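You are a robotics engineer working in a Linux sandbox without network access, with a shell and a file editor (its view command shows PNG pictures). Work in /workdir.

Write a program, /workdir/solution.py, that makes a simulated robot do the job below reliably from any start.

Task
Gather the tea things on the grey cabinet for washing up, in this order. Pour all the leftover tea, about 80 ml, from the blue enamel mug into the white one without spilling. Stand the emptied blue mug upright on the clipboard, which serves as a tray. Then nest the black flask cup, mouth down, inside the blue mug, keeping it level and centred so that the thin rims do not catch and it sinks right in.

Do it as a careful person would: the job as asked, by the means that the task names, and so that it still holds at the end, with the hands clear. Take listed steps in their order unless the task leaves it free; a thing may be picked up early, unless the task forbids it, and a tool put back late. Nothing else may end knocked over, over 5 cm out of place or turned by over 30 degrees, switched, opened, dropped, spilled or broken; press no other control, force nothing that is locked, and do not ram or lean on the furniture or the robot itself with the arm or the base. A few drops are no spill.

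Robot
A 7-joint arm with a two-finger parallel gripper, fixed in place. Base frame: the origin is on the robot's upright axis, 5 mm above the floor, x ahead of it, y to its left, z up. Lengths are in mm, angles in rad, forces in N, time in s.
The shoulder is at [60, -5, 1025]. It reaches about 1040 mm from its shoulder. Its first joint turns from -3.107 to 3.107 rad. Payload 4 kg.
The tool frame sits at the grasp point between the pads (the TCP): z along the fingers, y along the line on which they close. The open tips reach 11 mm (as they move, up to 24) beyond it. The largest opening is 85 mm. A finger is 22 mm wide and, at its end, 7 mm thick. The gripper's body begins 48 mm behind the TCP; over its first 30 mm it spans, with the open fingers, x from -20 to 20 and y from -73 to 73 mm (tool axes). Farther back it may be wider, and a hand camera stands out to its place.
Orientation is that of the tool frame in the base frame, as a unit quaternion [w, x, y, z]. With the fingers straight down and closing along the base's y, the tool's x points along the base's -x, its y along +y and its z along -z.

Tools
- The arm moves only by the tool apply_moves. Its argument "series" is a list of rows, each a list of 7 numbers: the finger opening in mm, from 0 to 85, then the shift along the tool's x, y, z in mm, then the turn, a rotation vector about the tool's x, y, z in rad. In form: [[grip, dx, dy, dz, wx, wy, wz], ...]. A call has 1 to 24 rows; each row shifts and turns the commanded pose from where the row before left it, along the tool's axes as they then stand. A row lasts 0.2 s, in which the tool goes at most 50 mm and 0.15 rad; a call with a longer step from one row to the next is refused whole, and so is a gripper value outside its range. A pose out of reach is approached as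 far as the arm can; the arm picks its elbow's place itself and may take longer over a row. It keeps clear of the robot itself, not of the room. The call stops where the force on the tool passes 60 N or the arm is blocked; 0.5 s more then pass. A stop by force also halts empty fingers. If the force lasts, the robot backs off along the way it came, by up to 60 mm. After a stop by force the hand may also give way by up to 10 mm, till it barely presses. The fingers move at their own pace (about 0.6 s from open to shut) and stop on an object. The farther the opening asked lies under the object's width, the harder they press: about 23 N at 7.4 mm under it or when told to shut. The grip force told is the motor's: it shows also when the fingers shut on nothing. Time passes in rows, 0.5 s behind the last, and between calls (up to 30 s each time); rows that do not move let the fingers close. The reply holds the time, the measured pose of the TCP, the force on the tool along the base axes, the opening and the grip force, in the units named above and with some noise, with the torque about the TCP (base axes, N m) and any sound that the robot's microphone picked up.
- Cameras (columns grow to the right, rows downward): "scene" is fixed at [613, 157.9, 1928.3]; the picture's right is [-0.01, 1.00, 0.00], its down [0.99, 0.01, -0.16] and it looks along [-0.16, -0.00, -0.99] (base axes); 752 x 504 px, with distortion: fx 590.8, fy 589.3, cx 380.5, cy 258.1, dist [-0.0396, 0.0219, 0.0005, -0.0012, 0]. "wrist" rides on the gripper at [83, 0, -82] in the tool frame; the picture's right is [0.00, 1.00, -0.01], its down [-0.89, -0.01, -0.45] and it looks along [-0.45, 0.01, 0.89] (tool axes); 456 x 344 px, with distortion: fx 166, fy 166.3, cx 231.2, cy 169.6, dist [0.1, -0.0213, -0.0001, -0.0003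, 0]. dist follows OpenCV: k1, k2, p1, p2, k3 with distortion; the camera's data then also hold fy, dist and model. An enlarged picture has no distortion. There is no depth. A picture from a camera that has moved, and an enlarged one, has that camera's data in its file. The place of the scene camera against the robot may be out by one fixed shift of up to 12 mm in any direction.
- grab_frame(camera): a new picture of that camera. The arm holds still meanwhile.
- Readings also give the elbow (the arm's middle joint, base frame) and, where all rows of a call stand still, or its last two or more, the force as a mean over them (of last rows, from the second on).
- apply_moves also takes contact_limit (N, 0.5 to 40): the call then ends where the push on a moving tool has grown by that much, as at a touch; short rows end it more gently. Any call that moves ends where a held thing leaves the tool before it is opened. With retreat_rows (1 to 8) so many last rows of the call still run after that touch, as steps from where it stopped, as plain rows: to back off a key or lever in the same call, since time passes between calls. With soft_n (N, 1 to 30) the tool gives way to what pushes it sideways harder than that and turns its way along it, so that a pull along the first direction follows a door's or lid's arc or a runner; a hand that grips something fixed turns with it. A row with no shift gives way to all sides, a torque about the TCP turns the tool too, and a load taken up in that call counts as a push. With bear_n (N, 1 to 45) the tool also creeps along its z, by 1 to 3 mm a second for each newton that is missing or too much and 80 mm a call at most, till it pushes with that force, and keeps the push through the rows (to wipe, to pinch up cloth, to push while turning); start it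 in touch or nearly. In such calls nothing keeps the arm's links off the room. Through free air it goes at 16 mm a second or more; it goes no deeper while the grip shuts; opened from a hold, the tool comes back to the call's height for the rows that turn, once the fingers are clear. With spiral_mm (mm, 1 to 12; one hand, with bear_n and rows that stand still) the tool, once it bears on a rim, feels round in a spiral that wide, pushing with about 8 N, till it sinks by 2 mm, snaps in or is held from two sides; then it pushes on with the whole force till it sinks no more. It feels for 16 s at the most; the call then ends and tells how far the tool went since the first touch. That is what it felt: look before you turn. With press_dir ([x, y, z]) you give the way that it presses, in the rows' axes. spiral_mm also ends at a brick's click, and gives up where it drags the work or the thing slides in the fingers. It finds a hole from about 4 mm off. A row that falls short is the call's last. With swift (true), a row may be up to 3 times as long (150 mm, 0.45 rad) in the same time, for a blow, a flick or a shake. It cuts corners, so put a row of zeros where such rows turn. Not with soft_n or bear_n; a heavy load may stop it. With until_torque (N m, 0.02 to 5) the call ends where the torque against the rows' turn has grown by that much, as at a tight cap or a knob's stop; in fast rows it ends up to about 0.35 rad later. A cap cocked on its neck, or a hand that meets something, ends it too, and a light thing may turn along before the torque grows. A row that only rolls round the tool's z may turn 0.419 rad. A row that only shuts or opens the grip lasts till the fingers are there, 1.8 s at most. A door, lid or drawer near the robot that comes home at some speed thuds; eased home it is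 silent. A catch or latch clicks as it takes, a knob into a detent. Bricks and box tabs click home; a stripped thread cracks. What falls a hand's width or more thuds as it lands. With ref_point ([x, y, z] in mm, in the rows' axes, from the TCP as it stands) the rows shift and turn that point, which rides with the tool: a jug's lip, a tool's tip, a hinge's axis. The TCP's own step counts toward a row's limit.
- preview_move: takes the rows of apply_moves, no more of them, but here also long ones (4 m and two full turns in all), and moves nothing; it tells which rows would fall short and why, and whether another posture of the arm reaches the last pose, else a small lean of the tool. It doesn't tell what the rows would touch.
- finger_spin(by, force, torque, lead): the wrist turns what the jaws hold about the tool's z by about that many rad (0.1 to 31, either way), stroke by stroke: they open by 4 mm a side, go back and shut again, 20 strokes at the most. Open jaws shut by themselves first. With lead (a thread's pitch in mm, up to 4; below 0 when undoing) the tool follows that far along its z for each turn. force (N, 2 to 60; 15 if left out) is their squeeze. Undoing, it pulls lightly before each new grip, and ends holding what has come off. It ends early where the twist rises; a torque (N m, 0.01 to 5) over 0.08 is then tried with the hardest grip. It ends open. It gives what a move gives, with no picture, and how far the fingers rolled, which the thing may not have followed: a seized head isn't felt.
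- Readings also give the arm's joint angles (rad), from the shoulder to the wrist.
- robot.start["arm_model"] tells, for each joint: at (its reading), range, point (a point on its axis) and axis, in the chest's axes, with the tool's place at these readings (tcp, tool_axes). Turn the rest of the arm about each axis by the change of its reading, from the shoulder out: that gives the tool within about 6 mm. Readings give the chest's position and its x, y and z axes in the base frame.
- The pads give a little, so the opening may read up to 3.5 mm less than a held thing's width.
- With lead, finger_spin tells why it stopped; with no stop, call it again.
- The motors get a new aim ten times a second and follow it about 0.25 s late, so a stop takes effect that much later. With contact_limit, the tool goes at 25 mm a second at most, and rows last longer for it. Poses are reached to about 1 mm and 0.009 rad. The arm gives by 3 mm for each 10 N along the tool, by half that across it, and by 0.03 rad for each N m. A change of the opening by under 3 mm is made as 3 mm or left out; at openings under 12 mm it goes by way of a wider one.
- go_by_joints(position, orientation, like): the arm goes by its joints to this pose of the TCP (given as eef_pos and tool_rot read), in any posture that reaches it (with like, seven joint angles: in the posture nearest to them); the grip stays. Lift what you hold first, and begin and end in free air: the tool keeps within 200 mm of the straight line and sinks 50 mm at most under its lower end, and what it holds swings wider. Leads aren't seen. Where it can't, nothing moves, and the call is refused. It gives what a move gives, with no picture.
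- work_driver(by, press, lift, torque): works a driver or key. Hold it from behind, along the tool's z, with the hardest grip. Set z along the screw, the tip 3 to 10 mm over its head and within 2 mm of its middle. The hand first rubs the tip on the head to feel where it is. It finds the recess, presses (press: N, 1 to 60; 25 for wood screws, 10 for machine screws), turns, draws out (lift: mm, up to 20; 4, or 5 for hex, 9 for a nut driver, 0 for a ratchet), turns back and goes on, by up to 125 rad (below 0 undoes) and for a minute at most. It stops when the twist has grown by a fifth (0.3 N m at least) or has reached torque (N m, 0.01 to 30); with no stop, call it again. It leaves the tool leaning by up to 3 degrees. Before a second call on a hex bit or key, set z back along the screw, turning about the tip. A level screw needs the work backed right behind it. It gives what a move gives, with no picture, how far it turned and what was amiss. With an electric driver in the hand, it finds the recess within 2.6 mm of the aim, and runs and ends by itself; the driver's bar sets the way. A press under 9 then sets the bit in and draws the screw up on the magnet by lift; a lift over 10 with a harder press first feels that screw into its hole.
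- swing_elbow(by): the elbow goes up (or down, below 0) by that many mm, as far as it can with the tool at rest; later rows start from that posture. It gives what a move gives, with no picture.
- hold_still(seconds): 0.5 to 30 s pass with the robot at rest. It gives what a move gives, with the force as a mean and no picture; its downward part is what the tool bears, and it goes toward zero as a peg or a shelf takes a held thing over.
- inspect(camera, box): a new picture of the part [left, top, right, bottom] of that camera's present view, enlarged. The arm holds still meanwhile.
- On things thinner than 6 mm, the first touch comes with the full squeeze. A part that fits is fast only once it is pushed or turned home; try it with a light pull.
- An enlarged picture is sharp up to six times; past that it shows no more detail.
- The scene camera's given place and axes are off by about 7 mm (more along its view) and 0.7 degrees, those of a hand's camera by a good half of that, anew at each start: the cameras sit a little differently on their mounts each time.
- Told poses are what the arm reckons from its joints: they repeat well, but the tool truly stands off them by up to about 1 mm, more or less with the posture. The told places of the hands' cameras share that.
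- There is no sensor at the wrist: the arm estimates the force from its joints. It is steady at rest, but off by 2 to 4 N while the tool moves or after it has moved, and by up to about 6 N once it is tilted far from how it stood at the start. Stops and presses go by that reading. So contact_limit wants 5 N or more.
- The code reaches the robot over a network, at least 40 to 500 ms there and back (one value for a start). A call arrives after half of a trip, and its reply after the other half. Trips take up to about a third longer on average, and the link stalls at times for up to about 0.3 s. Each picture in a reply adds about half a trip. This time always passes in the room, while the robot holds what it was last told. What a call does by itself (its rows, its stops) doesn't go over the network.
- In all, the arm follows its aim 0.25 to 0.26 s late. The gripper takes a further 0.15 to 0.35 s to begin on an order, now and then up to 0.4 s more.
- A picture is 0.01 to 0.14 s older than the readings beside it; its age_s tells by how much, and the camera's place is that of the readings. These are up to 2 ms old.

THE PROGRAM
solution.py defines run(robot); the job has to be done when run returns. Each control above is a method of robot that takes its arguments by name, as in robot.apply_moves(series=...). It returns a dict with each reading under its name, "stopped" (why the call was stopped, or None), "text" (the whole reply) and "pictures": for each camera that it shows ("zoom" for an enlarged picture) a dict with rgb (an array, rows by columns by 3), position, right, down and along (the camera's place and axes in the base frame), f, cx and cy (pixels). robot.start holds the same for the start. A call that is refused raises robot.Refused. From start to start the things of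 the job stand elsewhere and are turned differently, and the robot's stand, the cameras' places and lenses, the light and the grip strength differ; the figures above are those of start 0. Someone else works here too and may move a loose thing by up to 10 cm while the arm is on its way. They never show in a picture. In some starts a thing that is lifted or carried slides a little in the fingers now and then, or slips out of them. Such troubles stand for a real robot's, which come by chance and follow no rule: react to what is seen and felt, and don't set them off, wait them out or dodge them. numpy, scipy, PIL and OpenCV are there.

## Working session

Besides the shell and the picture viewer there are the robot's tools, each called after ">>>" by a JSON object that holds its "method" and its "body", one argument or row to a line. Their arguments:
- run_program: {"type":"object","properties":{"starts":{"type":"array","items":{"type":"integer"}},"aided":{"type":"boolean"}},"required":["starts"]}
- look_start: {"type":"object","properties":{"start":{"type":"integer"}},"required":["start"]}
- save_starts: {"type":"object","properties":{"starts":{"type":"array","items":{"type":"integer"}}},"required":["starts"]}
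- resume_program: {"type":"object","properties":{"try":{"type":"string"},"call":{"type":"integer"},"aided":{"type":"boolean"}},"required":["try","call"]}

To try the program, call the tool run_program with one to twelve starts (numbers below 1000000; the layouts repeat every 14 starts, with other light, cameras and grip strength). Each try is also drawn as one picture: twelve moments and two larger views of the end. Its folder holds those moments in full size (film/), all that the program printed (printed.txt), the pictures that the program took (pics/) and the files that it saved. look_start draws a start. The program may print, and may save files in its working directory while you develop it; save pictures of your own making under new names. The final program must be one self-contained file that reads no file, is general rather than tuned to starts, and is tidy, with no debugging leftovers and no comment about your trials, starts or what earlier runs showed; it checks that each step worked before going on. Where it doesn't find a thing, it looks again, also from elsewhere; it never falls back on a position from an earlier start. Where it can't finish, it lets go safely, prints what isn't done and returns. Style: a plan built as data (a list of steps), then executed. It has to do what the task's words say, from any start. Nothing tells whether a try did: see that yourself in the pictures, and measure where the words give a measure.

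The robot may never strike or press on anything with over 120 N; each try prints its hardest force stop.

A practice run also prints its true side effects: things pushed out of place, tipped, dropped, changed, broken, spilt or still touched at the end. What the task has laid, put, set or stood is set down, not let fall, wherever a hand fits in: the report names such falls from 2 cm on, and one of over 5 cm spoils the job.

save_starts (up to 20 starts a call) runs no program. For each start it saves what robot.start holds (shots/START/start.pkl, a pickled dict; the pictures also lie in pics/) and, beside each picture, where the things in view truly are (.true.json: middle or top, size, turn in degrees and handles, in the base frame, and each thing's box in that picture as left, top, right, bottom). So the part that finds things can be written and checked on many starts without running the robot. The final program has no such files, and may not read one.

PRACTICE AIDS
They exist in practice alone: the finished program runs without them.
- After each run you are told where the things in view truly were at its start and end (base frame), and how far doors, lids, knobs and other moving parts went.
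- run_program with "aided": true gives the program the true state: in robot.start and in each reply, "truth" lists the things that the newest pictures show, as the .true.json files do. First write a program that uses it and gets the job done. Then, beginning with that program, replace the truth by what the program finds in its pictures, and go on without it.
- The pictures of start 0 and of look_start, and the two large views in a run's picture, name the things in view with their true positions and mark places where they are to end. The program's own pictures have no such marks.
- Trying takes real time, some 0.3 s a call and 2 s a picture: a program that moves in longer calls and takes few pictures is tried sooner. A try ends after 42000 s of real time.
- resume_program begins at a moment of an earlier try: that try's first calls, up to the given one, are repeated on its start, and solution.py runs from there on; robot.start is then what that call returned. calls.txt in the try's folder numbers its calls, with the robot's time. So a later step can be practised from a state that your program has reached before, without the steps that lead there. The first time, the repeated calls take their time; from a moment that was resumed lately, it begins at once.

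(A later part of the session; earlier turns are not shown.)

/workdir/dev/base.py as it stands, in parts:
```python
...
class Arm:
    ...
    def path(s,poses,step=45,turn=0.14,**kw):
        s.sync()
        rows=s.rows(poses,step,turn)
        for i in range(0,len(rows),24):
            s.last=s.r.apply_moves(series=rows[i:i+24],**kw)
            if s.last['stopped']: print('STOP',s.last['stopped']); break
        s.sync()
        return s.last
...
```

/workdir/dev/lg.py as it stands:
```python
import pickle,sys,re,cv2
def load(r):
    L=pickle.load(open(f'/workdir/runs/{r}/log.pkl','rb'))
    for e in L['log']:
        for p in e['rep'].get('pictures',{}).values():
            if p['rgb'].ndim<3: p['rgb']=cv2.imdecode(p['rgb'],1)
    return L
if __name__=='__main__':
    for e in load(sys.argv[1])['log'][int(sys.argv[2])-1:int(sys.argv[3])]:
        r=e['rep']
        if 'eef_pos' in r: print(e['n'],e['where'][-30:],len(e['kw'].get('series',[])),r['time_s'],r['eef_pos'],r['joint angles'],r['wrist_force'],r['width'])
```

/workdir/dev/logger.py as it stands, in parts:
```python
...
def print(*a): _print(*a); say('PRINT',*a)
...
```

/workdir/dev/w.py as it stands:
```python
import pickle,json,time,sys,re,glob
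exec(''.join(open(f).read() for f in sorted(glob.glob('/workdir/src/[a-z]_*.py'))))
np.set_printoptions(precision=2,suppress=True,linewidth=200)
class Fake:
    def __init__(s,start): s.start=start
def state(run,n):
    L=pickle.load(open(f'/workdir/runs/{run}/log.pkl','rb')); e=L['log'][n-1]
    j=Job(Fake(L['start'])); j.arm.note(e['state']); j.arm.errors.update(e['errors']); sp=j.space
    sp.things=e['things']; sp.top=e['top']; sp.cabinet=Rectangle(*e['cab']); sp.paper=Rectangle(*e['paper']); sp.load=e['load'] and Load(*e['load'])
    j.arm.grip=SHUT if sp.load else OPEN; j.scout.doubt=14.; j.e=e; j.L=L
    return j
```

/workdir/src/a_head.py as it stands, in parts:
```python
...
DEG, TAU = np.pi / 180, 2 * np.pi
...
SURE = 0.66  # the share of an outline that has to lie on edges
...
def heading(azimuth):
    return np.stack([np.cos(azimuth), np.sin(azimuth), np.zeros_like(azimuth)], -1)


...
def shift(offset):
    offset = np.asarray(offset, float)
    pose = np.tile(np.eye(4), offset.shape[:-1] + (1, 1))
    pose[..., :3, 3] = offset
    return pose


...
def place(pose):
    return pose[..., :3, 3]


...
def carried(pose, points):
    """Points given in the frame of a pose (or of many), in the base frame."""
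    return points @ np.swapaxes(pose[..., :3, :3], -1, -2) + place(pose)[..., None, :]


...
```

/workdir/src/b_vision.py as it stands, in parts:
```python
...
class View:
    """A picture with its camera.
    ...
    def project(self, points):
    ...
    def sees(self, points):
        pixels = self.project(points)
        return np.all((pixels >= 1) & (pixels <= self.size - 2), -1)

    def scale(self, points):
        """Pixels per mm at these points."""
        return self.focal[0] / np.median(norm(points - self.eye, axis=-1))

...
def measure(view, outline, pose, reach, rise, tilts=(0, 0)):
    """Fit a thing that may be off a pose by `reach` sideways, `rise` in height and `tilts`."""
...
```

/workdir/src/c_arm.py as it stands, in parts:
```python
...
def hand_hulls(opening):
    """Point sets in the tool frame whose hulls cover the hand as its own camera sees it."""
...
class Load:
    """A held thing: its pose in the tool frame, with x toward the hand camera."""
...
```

```bash
cd /workdir; cat src/f_job.py; cat dev/mk.sh; cat dev/logger.py; cat dev/ed.py
```

```text
# ---------------------------------------------------------------- the job

GENTLY = {"speed": 80.0, "rate": 0.4}
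POUR_STAGES = ((BRINK, 14, 0.07), (14, 17, 0.07), (17, 20, 0.07), (20, 23, 0.15))  # TILTS, rad/s


class Job:
    """The steps; each raises Trouble unless it has worked."""

    def __init__(self, robot):
        self.arm = Arm(robot)
        self.space = Workspace(self.arm)
        self.scout = Scout(self.space)
        x, y, _ = place(self.arm.pose) - self.arm.shoulder
        self.lookouts = cycle(np.clip(np.arctan2(y, x) + np.array([0, -0.45, 0.45]), -1.4, 1.35))

    def step_back(self):
        """Take the open hand to the next of some places high up and near the robot."""
        arm, space = self.arm, self.space
        azimuth = next(self.lookouts)
        point = np.r_[(arm.shoulder + 350 * heading(azimuth))[:2], space.top + 300]
        arm.fingers(OPEN)
        if KINDS.keys() <= space.things.keys():
            space.go(hover_poses(point, [0], 0))
            self.scout.take_stock()
            return
        if place(arm.pose)[2] < point[2] - 40:
            arm.rise(point[2] - place(arm.pose)[2])
        arm.take_posture(shift(point) @ yaw(azimuth + np.clip(arm.angles[6], -2, 2)) @ DOWN)

    def holding(self):
        low, high = KINDS[self.space.load.name].widths
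        return self.arm.grip == SHUT and low < self.arm.width < high

    def check_load(self):
        view = self.holding() and self.scout.watch_load()
        if not view:
            raise Trouble(f"the {self.space.load.name} does not sit right in the hand")
        return view

    def pick_up(self, name):
        arm, space, kind = self.arm, self.space, KINDS[name]
        self.scout.visit(name)
        for _ in range(3):
            planned = place(space.things[name])
            reach, load = kind.choose_grip(space)
            space.go(reach[None, :1])
            offset = place(self.scout.see(name)[1]) - planned
            if norm(offset) < 4:
                break
        else:
            raise Trouble(f"the {name} does not stay in its place")
        self.scout.take_stock(but=name)
        arm.fingers(kind.opening)
        if arm.follow(shift(offset) @ reach, speed=25, touch=9):
            raise Trouble(f"the fingers met something on their way to the {name}")
        if apart(place(self.scout.see(name)[1]), planned + offset) > 5:
            raise Trouble(f"the {name} has been moved")
        arm.fingers(SHUT)
        space.load = load
        if not self.holding():
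            raise Trouble(f"the fingers missed the {name}")
        arm.rise(CARRY_HEIGHT, speed=35)
        self.check_load()

    def let_go(self):
        """Open the hand, note that its load stands below, and draw back."""
        arm, space, load = self.arm, self.space, self.space.load
        pose, kind = arm.pose @ load.pose, KINDS[load.name]
        top = np.r_[place(pose)[:2], space.top + kind.height]
        space.things[load.name], space.load = shift(top) @ yaw(bearing(pose) + load.handle), None
        arm.fingers(kind.opening)
        arm.rise(60, speed=80)
        arm.fingers(OPEN)

    def carry_over(self, feet, costs=0.0):
        """Bring the load upright over the best of some places where it is to stand."""
        load = self.space.load
        heights = KINDS[load.name].height + np.array([CARRY_HEIGHT, 0, 60])
        poses = shift(feet[:, None] + np.outer(heights, UP))[:, None] @ yaw(around(24))[:, None]
        self.space.go(load.tool(np.concatenate(poses)), costs=np.repeat(costs, 24), **GENTLY)

    def set_down(self):
        """Lower the load until it bears, and let go."""
        arm, space = self.arm, self.space

        def height():
            return carried(arm.pose @ space.load.pose, space.load.points)[:, 2].min() - space.top

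        for _ in range(3):
            arm.rise(-height() - 10, speed=15, touch=6)
            if height() < BOARD_THICKNESS + 5 or not self.scout.watch_load():
                break
        self.let_go()

    def pour(self):
        arm, space, scout, load = self.arm, self.space, self.scout, self.space.load
        azimuths = around(36)
        for _ in range(3):
            aim = place(space.things["white mug"])
            poses = pour_poses(space, load, azimuths)
            index = space.go(load.tool(poses), ["white mug"], pour_costs(space, poses), **GENTLY)
            self.check_load()
            if apart(place(scout.see("white mug")[1]), aim) < 5:
                break
        else:
            raise Trouble("the white mug does not stay in its place")

        def tip(first, last, rate):
            stages = np.linspace(first, last, abs(last - first) + 1).round().astype(int)
            arm.follow(load.tool(pour_poses(space, load, azimuths)[index, stages]), 60, rate)

        def tea_left():
            view = self.check_load()
            if apart(place(scout.see("white mug")[1]), aim) > 8:
                raise Trouble("the white mug has been moved")
            return tea_share(view, arm.pose @ load.pose) > 0.12

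        try:
            tip(0, BRINK, 0.25)
            tea_left()
            for stage in POUR_STAGES:
                tip(*stage)
                scout.watch_load()
            arm.wait(2)
            tip(len(TILTS) - 1, BRINK, 0.4)
            if tea_left():
                raise Trouble("tea is left in the blue mug")
        finally:
            arm.wait(0.5)
            if self.holding():
                tip(np.abs(TILTS - tilt(arm.pose @ load.pose)).argmin(), 0, 0.4)

    def stand_on_clipboard(self):
        space, scout = self.space, self.scout
        scout.take_stock(but="blue mug")
        scout.find_paper(place(space.paper.pose), 330)
        for _ in range(3):
            aim = place(space.paper.pose)
            self.carry_over(aim[None])
            scout.find_paper(aim, 330)
            self.check_load()
            if apart(place(space.paper.pose), aim) < 15:
                break
        self.carry_over(place(space.paper.pose)[None])
        self.set_down()
        if space.paper.depth(place(scout.see("blue mug")[1])) < MUG_RADIUS:
            raise Trouble("the blue mug does not stand on the clipboard")

    def nest(self):
        arm, space, load = self.arm, self.space, self.space.load
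        for _ in range(4):
            aim = place(space.things["blue mug"])
            space.go(load.tool(nest_poses(space)), ["blue mug"], speed=120, rate=0.5)
            arm.wait(0.5)
            rim = place(self.scout.see("blue mug")[1])
            if apart(rim, aim) > 8:
                continue
            level = shift(rim) @ yaw(bearing(arm.pose @ load.pose))
            self.check_load()
            arm.follow(load.tool(level @ [BESIDE, OVER]), speed=60)
            self.check_load()
            if not arm.follow(load.tool(level @ TWIST_IN), speed=20, rate=0.6, touch=8):
                arm.rise(rim[2] + 3 - place(arm.pose @ PAD_CORNER)[2], speed=20, touch=8)
            if place(arm.pose @ PAD_CORNER)[2] < rim[2] + 8:
                break
            arm.follow(load.tool(level @ OVER), speed=20)
        else:
            raise Trouble("the cup does not go into the blue mug")
        self.let_go()
        if not self.nested():
            raise Trouble("the cup has not sunk right in")

    def nested(self):
        """Whether the cup's end lies level and below the rim in the blue mug."""
        view, mug = self.scout.visit("blue mug", lean=25, distance=90)
        seat = shift((MUG_FLOOR + CUP_HEIGHT - MUG_HEIGHT) * UP) @ mug
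        cup, share = measure(view, cup_top_outline, seat, 5, 20)
        return share > SURE and norm(place(cup) - place(seat)) < 7

    def check_clipboard(self):
        mug = place(self.space.things["blue mug"])
        self.scout.find_paper(mug, 330)
        if self.space.paper.depth(mug) < MUG_RADIUS:
            raise Trouble("the blue mug does not stand on the clipboard")

    def put_aside(self):
        """Set the load down where it stood, if it is still there, or else on a free spot nearby."""
        space, name = self.space, self.space.load.name
        here = place(self.arm.pose @ space.load.pose)
        if apart(here, place(space.things[name])) > 15:
            feet = self.scout.vacant(name, 0, 30)
            room = np.min([space.cabinet.depth(feet), -space.paper.depth(feet) - 15]
                          + [apart(feet, top) - radius for top, radius in space.posts([name])], 0)
            costs = (apart(feet, here) + np.maximum(apart(feet, 0), 620)) / 400 + (room < 80) * 10
            best = np.argsort(costs)[:12]
            self.carry_over(feet[best], costs[best])
        self.set_down()

    def recover(self):
        """Put down what is held, and step back to look from elsewhere."""
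        arm, space = self.arm, self.space
        arm.wait(1)
        if space.load and self.holding():
            self.put_aside()
        elif space.load:
            self.let_go()
        elif place(arm.pose)[2] < space.top + MUG_HEIGHT + 40:
            arm.rise(60, speed=80)
        self.step_back()


@dataclass
class Step:
    goal: str
    do: Callable
    holding: str = ""  # what has to be picked up for it
    done: Callable = None  # tells whether it has come about in spite of a failure


def make_plan(job):
    return [
        Step("take the hand out of the view", job.step_back),
        Step("find the things on the cabinet", job.scout.survey),
        Step("calibrate the hand camera", job.scout.calibrate_hand_camera),
        Step("align the scene camera", job.scout.align_scene_camera),
        Step("measure the white mug and the flask", job.scout.look_round),
        Step("pour the tea into the white mug", job.pour, holding="blue mug"),
        Step("stand the blue mug on the clipboard", job.stand_on_clipboard, holding="blue mug"),
        Step("nest the cup in the blue mug", job.nest, holding="cup", done=job.nested),
        Step("see that both stand on the clipboard", job.check_clipboard),
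    ]


def attempt(job, step, failures, tries=5):
    """Do a step, recovering after each failure; tell whether it has worked."""
    for failed in range(tries):
        try:
            if failed and step.done and not job.space.load and step.done():
                return True
            if step.holding and not job.space.load:
                job.pick_up(step.holding)
            step.do()
            return True
        except failures as trouble:
            print(f"Could not {step.goal}: {trouble}")
        try:
            job.recover()
        except failures as trouble:
            print(f"Could not get clear: {trouble}")
    return False


def run(robot):
    job = Job(robot)
    plan = make_plan(job)
    for number, step in enumerate(plan):
        if not attempt(job, step, (Trouble, robot.Refused)):
            print("Not done: " + "; ".join(left.goal for left in plan[number:]))
            return
    print("The tea is poured, and the cup is nested in the blue mug on the clipboard.")
#!/bin/bash
cd /workdir; cat src/[a-z]_*.py "$@" > solution.py; python3 -c "import ast;ast.parse(open('solution.py').read())"


import pickle, traceback, time as _time
np.set_printoptions(precision=1,suppress=True,linewidth=200)
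NOTES=[]
def say(*a): NOTES.append('[%d %.0fs] '%(R.n,R.last['time_s'])+' '.join(str(x) for x in a))
def _axis(t):
    p=np.array(t['centre'])-(14.5*heading(t['yaw']*DEG) if t['name']=='enamel mug' else 0); p[2]=t['foot_top_z'][1]; return p
class Logged:
    def __init__(s,robot):
        s.r=robot; s.start=robot.start; s.Refused=robot.Refused; s.log=[]; s.tag=''; s.last=robot.start; s.n=0; s.T={}
    def truths(s,T):
        mugs=[t for t in T if t['name']=='enamel mug']
        for t in T:
            n={'flask cup':'cup','vacuum flask':'flask'}.get(t['name'],t['name'])
            if n=='enamel mug':
                n=('blue mug','white mug')[mugs.index(t)] if len(mugs)==2 else 'white mug' if 'white mug' in s.T and apart(_axis(t),_axis(s.T['white mug']))<10 and t['tilt']==0 else 'blue mug'
            o=s.T.get(n); s.T[n]=t; held=J and J.space.load and J.space.load.name==n
            if o and not held and (norm(np.subtract(o['centre'],t['centre']))>2.5 or abs(o['tilt']-t['tilt'])>2): say('TRUTH',n,o['centre'],o['yaw'],'->',t['centre'],t['yaw'],'tilt',t['tilt'],'tcp',s.last['eef_pos'])
    def __getattr__(s,name):
        f=getattr(s.r,name)
        def call(**kw):
            rep=f(**kw); s.n+=1; q=s.last['joint angles'][2]
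            where='/'.join(fr.name for fr in traceback.extract_stack()[:-1] if fr.name not in('wrapped','<genexpr>')).split('attempt/')[-1]
            if 'eef_pos' in rep: s.last=rep
            if rep.get('truth'): s.truths(rep['truth'])
            r=dict(rep); r['pictures']={c:dict(p,rgb=cv2.imencode('.png',p['rgb'])[1]) for c,p in rep.get('pictures',{}).items()}
            sp=J.space
            s.log.append(dict(n=s.n,call=name,kw=kw,tag=where,where=where,rep=r,T=dict(s.T),errors={k:v.copy() for k,v in J.arm.errors.items()},things=dict(sp.things),top=sp.top,
                 cab=sp.cabinet and (sp.cabinet.pose,sp.cabinet.size),paper=sp.paper and (sp.paper.pose,sp.paper.size),load=sp.load and (sp.load.name,sp.load.pose,sp.load.handle),
                 state={k:s.last.get(k) for k in('time_s','eef_pos','tool_rot','width','gripper_force','wrist_force','joint angles','elbow','stopped')}))
            if name=='swing_elbow': say('elbow by %.0f q3 %.2f -> %.2f'%(kw['by'],q,rep['joint angles'][2]))
            for line in rep['text'].split('\n'):
                if name not in('inspect','grab_frame') and not line.startswith(('time_s','eef_pos','tool_rot','wrist_force','moment','width','gripper_force','joint angles','elbow','joints allow','chest','mean force')): say('  >',where,line[:110].replace('the force on the tool changed by as much as was asked; the commanded pose now lies on the ro','TOUCH'),s.last['eef_pos'],s.last['wrist_force'])
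            return rep
        return call
LAST={}
def hook(owner,name,after):
    f=owner[name] if isinstance(owner,dict) else getattr(owner,name)
    def wrapped(*a,**k):
        r=f(*a,**k); after(r,*a,**k); return r
    owner.__setitem__(name,wrapped) if isinstance(owner,dict) else setattr(owner,name,wrapped)
hook(globals(),'measure',lambda r,v,o,p,*a,**k:(LAST.update(m=r),LAST.setdefault('all',[]).append(r[1]),o is cup_top_outline and say('cup top %.2f'%r[1],place(r[0])-place(p))))
hook(globals(),'find_handle',lambda r,*a:LAST.setdefault('h',[]).append('(%.0f %.2f)'%(wrap(r[0])/DEG,r[1])))
hook(KINDS['cup'],'identify',lambda r,*a:say('   cup?',r[0],'rim %.2f'%LAST['all'][-1],LAST.pop('m',0) and ''))
hook(globals(),'tea_share',lambda r,*a:say('tea %.2f'%r))
hook(globals(),'flask_score',lambda r,*a:LAST.setdefault('f',[]).append('%.1f'%r.max(initial=-99)))
hook(Scout,'note_flask',lambda r,s,*a,**k:say('flask',*LAST.pop('f'),place(s.space.things.get('flask',np.eye(4))),R.T.get('flask',{}).get('centre')))
hook(globals(),'find_rectangle',lambda r,*a,**k:say('paper' if k['bright'] else 'cabinet','%.2f'%r[1],place(r[0].pose),round(bearing(r[0].pose)/DEG),r[0].size,k['bright'] and R.T.get('clipboard',{}).get('centre')))
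hook(Scout,'sight',lambda r,s,n,c,g:say('sight',n,c,*(['%.2f'%LAST['m'][1],'' if r else 'NO',place(LAST['m'][0])]+(['err',place(LAST.pop('m')[0])-_axis(R.T[n])] if n in R.T else [LAST.pop('m') and '']) if 'm' in LAST else ['out of view'])))
hook(Scout,'spot',lambda r,s,n,c,g:LAST.get('h') and say('   handle',*LAST.pop('h'),'true',R.T.get(n,{}).get('yaw'),'' if r else 'REJECTED'))
hook(Scout,'calibrate_hand_camera',lambda r,s:say('wrist error',s.arm.errors['wrist']/[1,1,1,DEG,DEG,DEG]))
def _load(r,s):
    l=s.space.load; p=s.arm.pose@l.pose; LAST.pop('m',0)
    say('load %.2f'%max(LAST['all'][-3:]),'' if r else 'NO',place(l.pose),'lean %.1f tilt %.1f'%(180-tilt(l.pose)/DEG,tilt(p)/DEG),'w',s.arm.width,R.last['gripper_force'],'q3',s.arm.angles[2])
hook(Scout,'watch_load',_load)
hook(Job,'__init__',lambda r,s,robot:globals().update(J=s))
_print=print
def print(*a): _print(*a); say('PRINT',*a)
_run=run; J=None
def run(robot):
    global R
    R=Logged(robot); R.truths(robot.start.get('truth') or []); t=_time.process_time()
    try: _run(R)
    except Exception: print(traceback.format_exc())
    _print('cpu %.0f'%(_time.process_time()-t),*[n for n in NOTES if 'TRUTH' in n],sep='\n')
    open('notes.txt','w').write('\n'.join(NOTES)+'\n')
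    pickle.dump(dict(start=dict(robot.start),log=R.log),open('log.pkl','wb'))
def edit(p,*pairs):
    p='/workdir/'+p; s=open(p).read()
    for a,b in pairs:
        if isinstance(a,tuple):
            i=s.index(a[0]); j=s.index(a[1],i) if a[1] else len(s); s=s[:i]+b+s[j:]
        else:
            assert a in s,a
            s=s.replace(a,b)
    open(p,'w').write(s)
```

```bash
cd /workdir; ls runs; ls runs/014*; ls dev; cat runs/014*start9*/notes.txt 2>/dev/null | head -40; cat dev/v.py; cat dev/v6.py
```

```text
002_start0
003_start0
004_start7
007_start1
007_start10
007_start2
007_start3
008_start1
009_start1
010_start0
011_start0
011_start1
011_start2
011_start3
011_start4
011_start5
012_start5
013_start5
014_start10
014_start11
014_start12
014_start13
014_start3
014_start4
014_start6
014_start7
014_start8
014_start9
runs/014_start10:
calls.txt
film
film.png
log.pkl
notes.txt
pics
printed.txt
solution.py

runs/014_start11:
calls.txt
film
film.png
log.pkl
notes.txt
pics
printed.txt
solution.py

runs/014_start12:
calls.txt
film
film.png
log.pkl
notes.txt
pics
printed.txt
solution.py

runs/014_start13:
calls.txt
film
film.png
log.pkl
notes.txt
pics
printed.txt
solution.py

runs/014_start3:
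calls.txt
film
film.png
log.pkl
notes.txt
pics
printed.txt
solution.py

runs/014_start4:
calls.txt
film
film.png
log.pkl
notes.txt
pics
printed.txt
solution.py

runs/014_start6:
calls.txt
film
film.png
log.pkl
notes.txt
pics
printed.txt
solution.py

runs/014_start7:
calls.txt
film
film.png
log.pkl
notes.txt
pics
printed.txt
solution.py

runs/014_start8:
calls.txt
film
film.png
log.pkl
notes.txt
pics
printed.txt
solution.py

runs/014_start9:
calls.txt
film
film.png
log.pkl
notes.txt
pics
printed.txt
solution.py
aided.py
base.py
big.py
e1.py
e2.py
e3.py
ed.py
fit0.py
fit1.py
fit2.py
fit3.py
fit4.py
k.py
lg.py
logger.py
mk.sh
mkprobe.py
p1.py
probe.py
probe_head.py
prof.py
sheet.py
t1.py
t2.py
t3.py
t4.py
t5.py
tr.py
v.py
v1.py
v2.py
v3.py
v4.py
v5.py
v6.py
w.py
[4 4s] paper 0.65 [390.8 434.7 904.5] 141 [231. 319.] [395.0, 433.0, 907.0]
[6 4s] sight blue mug scene 0.95  [500.1 171.1 987.6] err [-9.1 -5.   9.6]
[6 4s]    handle (142 0.36) true 147.0 
[8 4s] sight white mug scene 0.91  [618.5 116.9 988.6] err [-9.1 -6.2 10.6]
[8 4s]    handle (18 0.03) (32 0.14) true 38.0 REJECTED
[9 4s] sight white mug scene 0.25 NO [596.9 295.  956.2] err [-30.7 172.  -21.8]
[10 4s] sight white mug scene 0.22 NO [449.7 266.9 990.8] err [-177.9  143.9   12.8]
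[11 4s] sight white mug scene 0.91  [618.6 116.8 988.4] err [-9.  -6.2 10.4]
[11 4s]    handle (54 0.03) (34 0.13) true 38.0 REJECTED
[11 4s] PRINT Could not find the things on the cabinet: the white mug is not in view
[16 24s] paper 0.65 [390.8 434.7 904.5] 141 [231. 319.] [395.0, 433.0, 907.0]
[18 24s] sight blue mug scene 0.95  [500.1 171.1 987.5] err [-9.1 -5.   9.5]
[18 24s]    handle (142 0.36) true 147.0 
[20 24s] sight white mug scene 0.92  [618.5 116.9 988.5] err [-9.1 -6.2 10.5]
[20 24s]    handle (54 0.03) (32 0.13) true 38.0 REJECTED
[21 24s] sight white mug scene 0.26 NO [597.  295.  955.7] err [-30.6 171.9 -22.3]
[22 24s] sight white mug scene 0.11 NO [203.9 321.  959.1] err [-423.7  197.9  -18.9]
[23 24s] sight white mug scene 0.90  [618.5 116.9 988.5] err [-9.  -6.2 10.5]
[23 24s]    handle (54 0.03) (34 0.13) true 38.0 REJECTED
[23 24s] PRINT Could not find the things on the cabinet: the white mug is not in view
[28 44s] paper 0.64 [390.8 434.7 904.5] 141 [231. 319.] [395.0, 433.0, 907.0]
[30 44s] sight blue mug scene 0.95  [500.1 171.1 987.4] err [-9.1 -5.   9.4]
[30 44s]    handle (142 0.37) true 147.0 
[32 44s] sight white mug scene 0.93  [618.4 116.9 988.7] err [-9.1 -6.1 10.7]
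[32 44s]    handle (18 0.03) (32 0.13) true 38.0 REJECTED
[33 44s] sight white mug scene 0.25 NO [599.8 292.  944.7] err [-27.8 168.9 -33.3]
[34 44s] sight white mug scene 0.20 NO [-138.3  453.   998.3] err [-765.9  329.9   20.3]
[35 44s] sight white mug scene 0.20 NO [446.2 257.7 970.1] err [-181.4  134.6   -7.9]
[35 44s] PRINT Could not find the things on the cabinet: the white mug is not in view
[40 64s] paper 0.64 [390.8 434.7 904.5] 141 [231. 319.] [395.0, 433.0, 907.0]
[42 64s] sight blue mug scene 0.95  [500.1 171.1 987.5] err [-9.1 -5.   9.5]
[42 64s]    handle (142 0.36) true 147.0 
[44 64s] sight white mug scene 0.91  [618.4 116.9 988.7] err [-9.1 -6.1 10.7]
[44 64s]    handle (18 0.02) (32 0.13) true 38.0 REJECTED
[45 64s] sight white mug scene 0.22 NO [ 600.1  307.8 1004.3] err [-27.5 184.7  26.3]
[46 64s] sight white mug scene 0.21 NO [448.4 256.5 964. ] err [-179.2  133.4  -14. ]
[47 64s] sight white mug scene 0.20 NO [-149.6  448.8  973.6] err [-777.2  325.7   -4.4]
[47 64s] PRINT Could not find the things on the cabinet: the white mug is not in view
[52 83s] paper 0.65 [390.8 434.7 904.5] 141 [231. 319.] [395.0, 433.0, 907.0]
[54 83s] sight blue mug scene 0.95  [500.1 171.1 987.5] err [-9.1 -5.   9.5]
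import pickle,json,time,sys,re
exec(''.join(open(f'/workdir/src/{f}.py').read() for f in('a_head','b_vision','c_arm','d_pour')))
from PIL import Image
from lg import load
np.set_printoptions(precision=2,suppress=True,linewidth=200); inv=np.linalg.inv
def axis(t):
    p=np.array(t['centre'])-14.5*heading(t['yaw']*DEG); p[2]=t['foot_top_z'][1]; return shift(p)@yaw(t['yaw']*DEG)
def toolof(s):
    t=shift(s['eef_pos']); t[:3,:3]=Rotation.from_quat(np.roll(s['tool_rot'],-1)).as_matrix(); return t
def views(L,pat,cam='zoom',err=np.zeros(6),mask=True):
    out=[]
    for e in L['log']:
        if re.fullmatch(pat,e['tag']) and cam in e['rep'].get('pictures',{}):
            s=e['state']; tool=toolof(s); w=e['kw']['camera']=='wrist'
            v=View(e['rep']['pictures'][cam],err*w,[carried(tool,h) for h in hand_hulls(s['width'])] if w and mask else ()); v.raw=e['rep']['pictures'][cam]['rgb']
            v.tool=tool; v.truth=e['rep'].get('truth'); v.tag=e['tag']; v.n=e['n']
            out.append(v)
    return out
def overlay(v,px=(),k=1):
    im=np.where(np.isnan(v.rgb),v.raw*.7+[60,0,60],v.raw).astype(np.uint8)
    im=cv2.resize(im,None,fx=k,fy=k,interpolation=cv2.INTER_CUBIC)
    for p in px: cv2.circle(im,tuple(((p+.5)*k-.5).round().astype(int).tolist()),1,(255,0,0),-1)
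    return im
def sheet(ims,n=4,name='a'):
    h=max(i.shape[0] for i in ims); w=max(i.shape[1] for i in ims)
    W=np.zeros((h*((len(ims)+n-1)//n),w*n,3),np.uint8)
    for i,im in enumerate(ims): W[i//n*h:i//n*h+im.shape[0],i%n*w:i%n*w+im.shape[1]]=im
    Image.fromarray(W).save(f'/workdir/tmp/{name}.png')
exec(open('w.py').read())
def ax(t):
    p=np.array(t['centre'])-(14.5*heading(t['yaw']*DEG) if t['name']=='enamel mug' else 0); p[2]=t['foot_top_z'][1]; return p
for s in range(0,42):
    st=pickle.load(open(f'/workdir/shots/{s}/start.pkl','rb'))
    T=json.load(open(glob.glob(f'/workdir/shots/{s}/pics/*scene.true.json')[0]))['things']
    v=View(st['pictures']['scene'],np.zeros(6)); c=[t for t in T if t['name']=='clipboard']
    if not c: continue
    o=[]; t0=time.time()
    for name,out,h in(('enamel mug',rim_outline,80),('flask cup',cup_outline,66)):
        P=grid(np.r_[c[0]['centre'][:2],900+h],620,3).reshape(-1,3); P=P[(apart(P,np.array(c[0]['centre']))<620)&v.sees(P)&(apart(P,0)>250)&(apart(P,0)<900)]
        B=likely_places(v,out,P,3,5); sc=match(v,out,shift(np.array(B)),3)
        o.append(' '.join('%.2f%s'%(x,''.join({'enamel mug':'M','flask cup':'C'}.get(t['name'],'') for t in T if apart(ax(t),b)<40) or '.') for x,b in zip(sc,B)))
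    print(s,*o,'%.1fs'%(time.time()-t0),sep=' | ')
```

```bash
cd /workdir; cat dev/w.py dev/lg.py; cat dev/big.py; grep -h "handle" runs/01[14]*/notes.txt | awk '{$1="";$2="";print}' | sort | uniq | head -120
```

```text
import pickle,json,time,sys,re,glob
exec(''.join(open(f).read() for f in sorted(glob.glob('/workdir/src/[a-z]_*.py'))))
np.set_printoptions(precision=2,suppress=True,linewidth=200)
class Fake:
    def __init__(s,start): s.start=start
def state(run,n):
    L=pickle.load(open(f'/workdir/runs/{run}/log.pkl','rb')); e=L['log'][n-1]
    j=Job(Fake(L['start'])); j.arm.note(e['state']); j.arm.errors.update(e['errors']); sp=j.space
    sp.things=e['things']; sp.top=e['top']; sp.cabinet=Rectangle(*e['cab']); sp.paper=Rectangle(*e['paper']); sp.load=e['load'] and Load(*e['load'])
    j.arm.grip=SHUT if sp.load else OPEN; j.scout.doubt=14.; j.e=e; j.L=L
    return j
import pickle,sys,re,cv2
def load(r):
    L=pickle.load(open(f'/workdir/runs/{r}/log.pkl','rb'))
    for e in L['log']:
        for p in e['rep'].get('pictures',{}).values():
            if p['rgb'].ndim<3: p['rgb']=cv2.imdecode(p['rgb'],1)
    return L
if __name__=='__main__':
    for e in load(sys.argv[1])['log'][int(sys.argv[2])-1:int(sys.argv[3])]:
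        r=e['rep']
        if 'eef_pos' in r: print(e['n'],e['where'][-30:],len(e['kw'].get('series',[])),r['time_s'],r['eef_pos'],r['joint angles'],r['wrist_force'],r['width'])
import sys,re
from lg import load
from PIL import Image,ImageDraw
ims=[]
for run in sys.argv[2:]:
    for e in load(run)['log']:
        for c,p in e['rep'].get('pictures',{}).items():
            k=f"{run} {e['n']} {e['tag']} {c}"
            if re.search(sys.argv[1],k+' '+e['where']):
                im=Image.fromarray(p['rgb']); im.thumbnail((456,347)); ImageDraw.Draw(im).text((3,3),k,fill=(255,255,0)); ims.append(im)
W=Image.new('RGB',(456*4,347*((len(ims)+3)//4)))
for i,im in enumerate(ims): W.paste(im,(i%4*456,i//4*347))
W.save('/workdir/tmp/a.png')
  handle (-10 0.17) (22 0.13) true -7.0 REJECTED
  handle (-102 0.28) true -107.0
  handle (-102 0.53) true -107.0
  handle (-106 0.52) true -107.0
  handle (-110 0.01) (-114 0.54) true -113.0
  handle (-110 0.45) true -107.0
  handle (-12 0.02) (-64 0.45) true -64.0
  handle (-12 0.03) (-64 0.43) true -64.0
  handle (-136 0.28) true -137.0
  handle (-138 0.49) true -137.0
  handle (-138 0.57) true -137.0
  handle (-138 0.64) true -137.0
  handle (-138 0.67) true -137.0
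  handle (-142 0.52) true -137.0
  handle (-144 0.04) (-144 0.64) true -146.0
  handle (-156 0.39) true -155.0
  handle (-156 0.41) true -155.0
  handle (-160 0.02) (-140 0.59) true -142.0
  handle (-160 0.34) true -155.0
  handle (-160 0.35) true -155.0
  handle (-160 0.38) true -155.0
  handle (-160 0.39) true -155.0
  handle (-164 0.05) (-110 0.13) true -113.0
  handle (-174 0.43) true -176.0
  handle (-174 0.47) true 180.0
  handle (-176 0.43) true 180.0
  handle (-180 0.56) true 180.0
  handle (-2 0.49) true 0.0
  handle (-2 0.54) true 0.0
  handle (-2 0.68) true 0.0
  handle (-24 0.11) (-4 0.05) true -7.0 REJECTED
  handle (-26 0.06) (-170 0.05) true -58.0
  handle (-26 0.42) true -27.0
  handle (-28 0.63) true -27.0
  handle (-28 0.64) true -27.0
  handle (-28 0.66) true -27.0
  handle (-32 0.04) (-72 0.51) true -72.0
  handle (-40 0.05) (-32 0.44) true -30.0
  handle (-46 0.01) (70 0.39) true 67.0
  handle (-56 0.72) true -58.0
  handle (-8 0.01) (-38 0.51) true -36.0
  handle (-8 0.65) true -7.0
  handle (120 0.53) true 122.0
  handle (124 0.46) true 122.0
  handle (126 0.02) (150 0.65) true 147.0
  handle (132 0.47) true 132.0
  handle (132 0.49) true 132.0
  handle (132 0.51) true 132.0
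  handle (134 0.51) true 132.0
  handle (142 0.36) true 147.0
  handle (142 0.37) true 147.0
  handle (142 0.38) true 147.0
  handle (144 0.15) (132 0.25) true 130.0
  handle (156 0.03) (-108 0.52) true -104.0
  handle (156 0.03) (-108 0.52) true 25.0 REJECTED
  handle (158 0.58) true 161.0
  handle (176 0.24) true 180.0
  handle (18 0.02) (32 0.13) true 38.0 REJECTED
  handle (18 0.03) (32 0.13) true 38.0 REJECTED
  handle (18 0.03) (32 0.14) true 38.0 REJECTED
  handle (22 0.82) true 25.0
  handle (24 0.77) true 25.0
  handle (24 0.81) true 25.0
  handle (26 0.34) true 25.0
  handle (28 0.65) true 29.0
  handle (30 0.26) true 29.0
  handle (30 0.53) true 31.0
  handle (32 0.26) true 31.0
  handle (36 0.55) true 37.0
  handle (36 0.56) true 37.0
  handle (38 0.23) true 37.0
  handle (38 0.30) true 37.0
  handle (54 0.03) (32 0.12) true 38.0 REJECTED
  handle (54 0.03) (32 0.13) true 38.0 REJECTED
  handle (54 0.03) (34 0.12) true 38.0 REJECTED
  handle (54 0.03) (34 0.13) true 38.0 REJECTED
  handle (58 0.43) true 63.0
  handle (76 0.01) (88 0.40) true 87.0
  handle (78 0.03) (4 0.64) true 6.0
  handle (86 0.17) (100 0.24) true 92.0
  handle (90 0.50) true 92.0
  handle (92 0.48) true 92.0
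  handle (92 0.50) true 92.0
```

```bash
cd /workdir/dev; cat > id1.py <<'E'
exec(open('w.py').read())
from lg import load
import os
def ax(t):
    p=np.array(t['centre'])-14.5*heading(t['yaw']*DEG); p[2]=t['foot_top_z'][1]; return p
def toolof(s):
    t=shift(s['eef_pos']); t[:3,:3]=Rotation.from_quat(np.roll(s['tool_rot'],-1)).as_matrix(); return t
out=[]
for d in sorted(glob.glob('/workdir/runs/01[14]_*')):
    run=os.path.basename(d); L=load(run); seen={}
    for e in L['log']:
        p=e['rep'].get('pictures',{}).get('zoom')
        if not p or 'sight' not in e['where']: continue
        cam=e['kw']['camera']; s=e['state']; tool=toolof(s)
        hulls=hand_hulls(s['width'])
        if e['load']: l=Load(*e['load']); hulls+=[carried(l.pose,l.points)]
        bl=[carried(tool,h) for h in hulls] if cam=='wrist' else ()
        v=View(p,e['errors'][cam],bl)
        best=None
        for n in('blue mug','white mug'):
            if n not in e['T'] or (e['load'] and e['load'][0]==n): continue
            px=v.project(ax(e['T'][n])); dd=norm(px-v.size/2)
            if v.sees(ax(e['T'][n])) and (best is None or dd<best[0]): best=(dd,n)
        if not best: continue
        n=best[1]; key=(n,cam,tuple(np.round(v.eye/30).astype(int)),tuple(np.round(ax(e['T'][n])/30).astype(int)))
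        if key in seen: continue
        pose,share=measure(v,rim_outline,shift(ax(e['T'][n])),20,14)
        if share<SURE: continue
        seen[key]=1
        out.append(dict(run=run,n=e['n'],name=n,cam=cam,pic=p,err=e['errors'][cam],bl=bl,pose=pose,yaw=e['T'][n]['yaw'],share=share))
    print(run,len(out),flush=True)
pickle.dump(out,open('/workdir/tmp/mugs.pkl','wb'))
E
time python3 id1.py
```

```text
011_start0 18
011_start1 35
011_start2 56
011_start3 71
011_start4 85
011_start5 101
014_start10 119
014_start11 136
014_start12 152
014_start13 167
014_start3 183
014_start4 203
014_start6 221
014_start7 238
014_start8 255
014_start9 257
real	2m4.260s
user	2m2.204s
sys	0m2.504s
```

```bash
cd /workdir/dev; cat > id2.py <<'E'
exec(open('w.py').read())
from PIL import Image,ImageDraw
M=pickle.load(open('/workdir/tmp/mugs.pkl','rb'))
ims=[]
for m in M:
    if m['cam']!='scene': continue
    v=View(m['pic'],m['err'],m['bl']); c=v.project(place(m['pose'])); r=v.scale(place(m['pose']))*85
    im=Image.fromarray(m['pic']['rgb']).crop((c[0]-r,c[1]-r,c[0]+r,c[1]+r)).resize((230,230)); ImageDraw.Draw(im).text((3,3),m['run']+' '+m['name'],fill=(255,255,0)); ims.append(im)
W=Image.new('RGB',(230*8,230*((len(ims)+7)//8)))
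for i,im in enumerate(ims): W.paste(im,(i%8*230,i//8*230))
W.save('/workdir/tmp/a.png')
E
python3 id2.py
```

```text
(no output)
```

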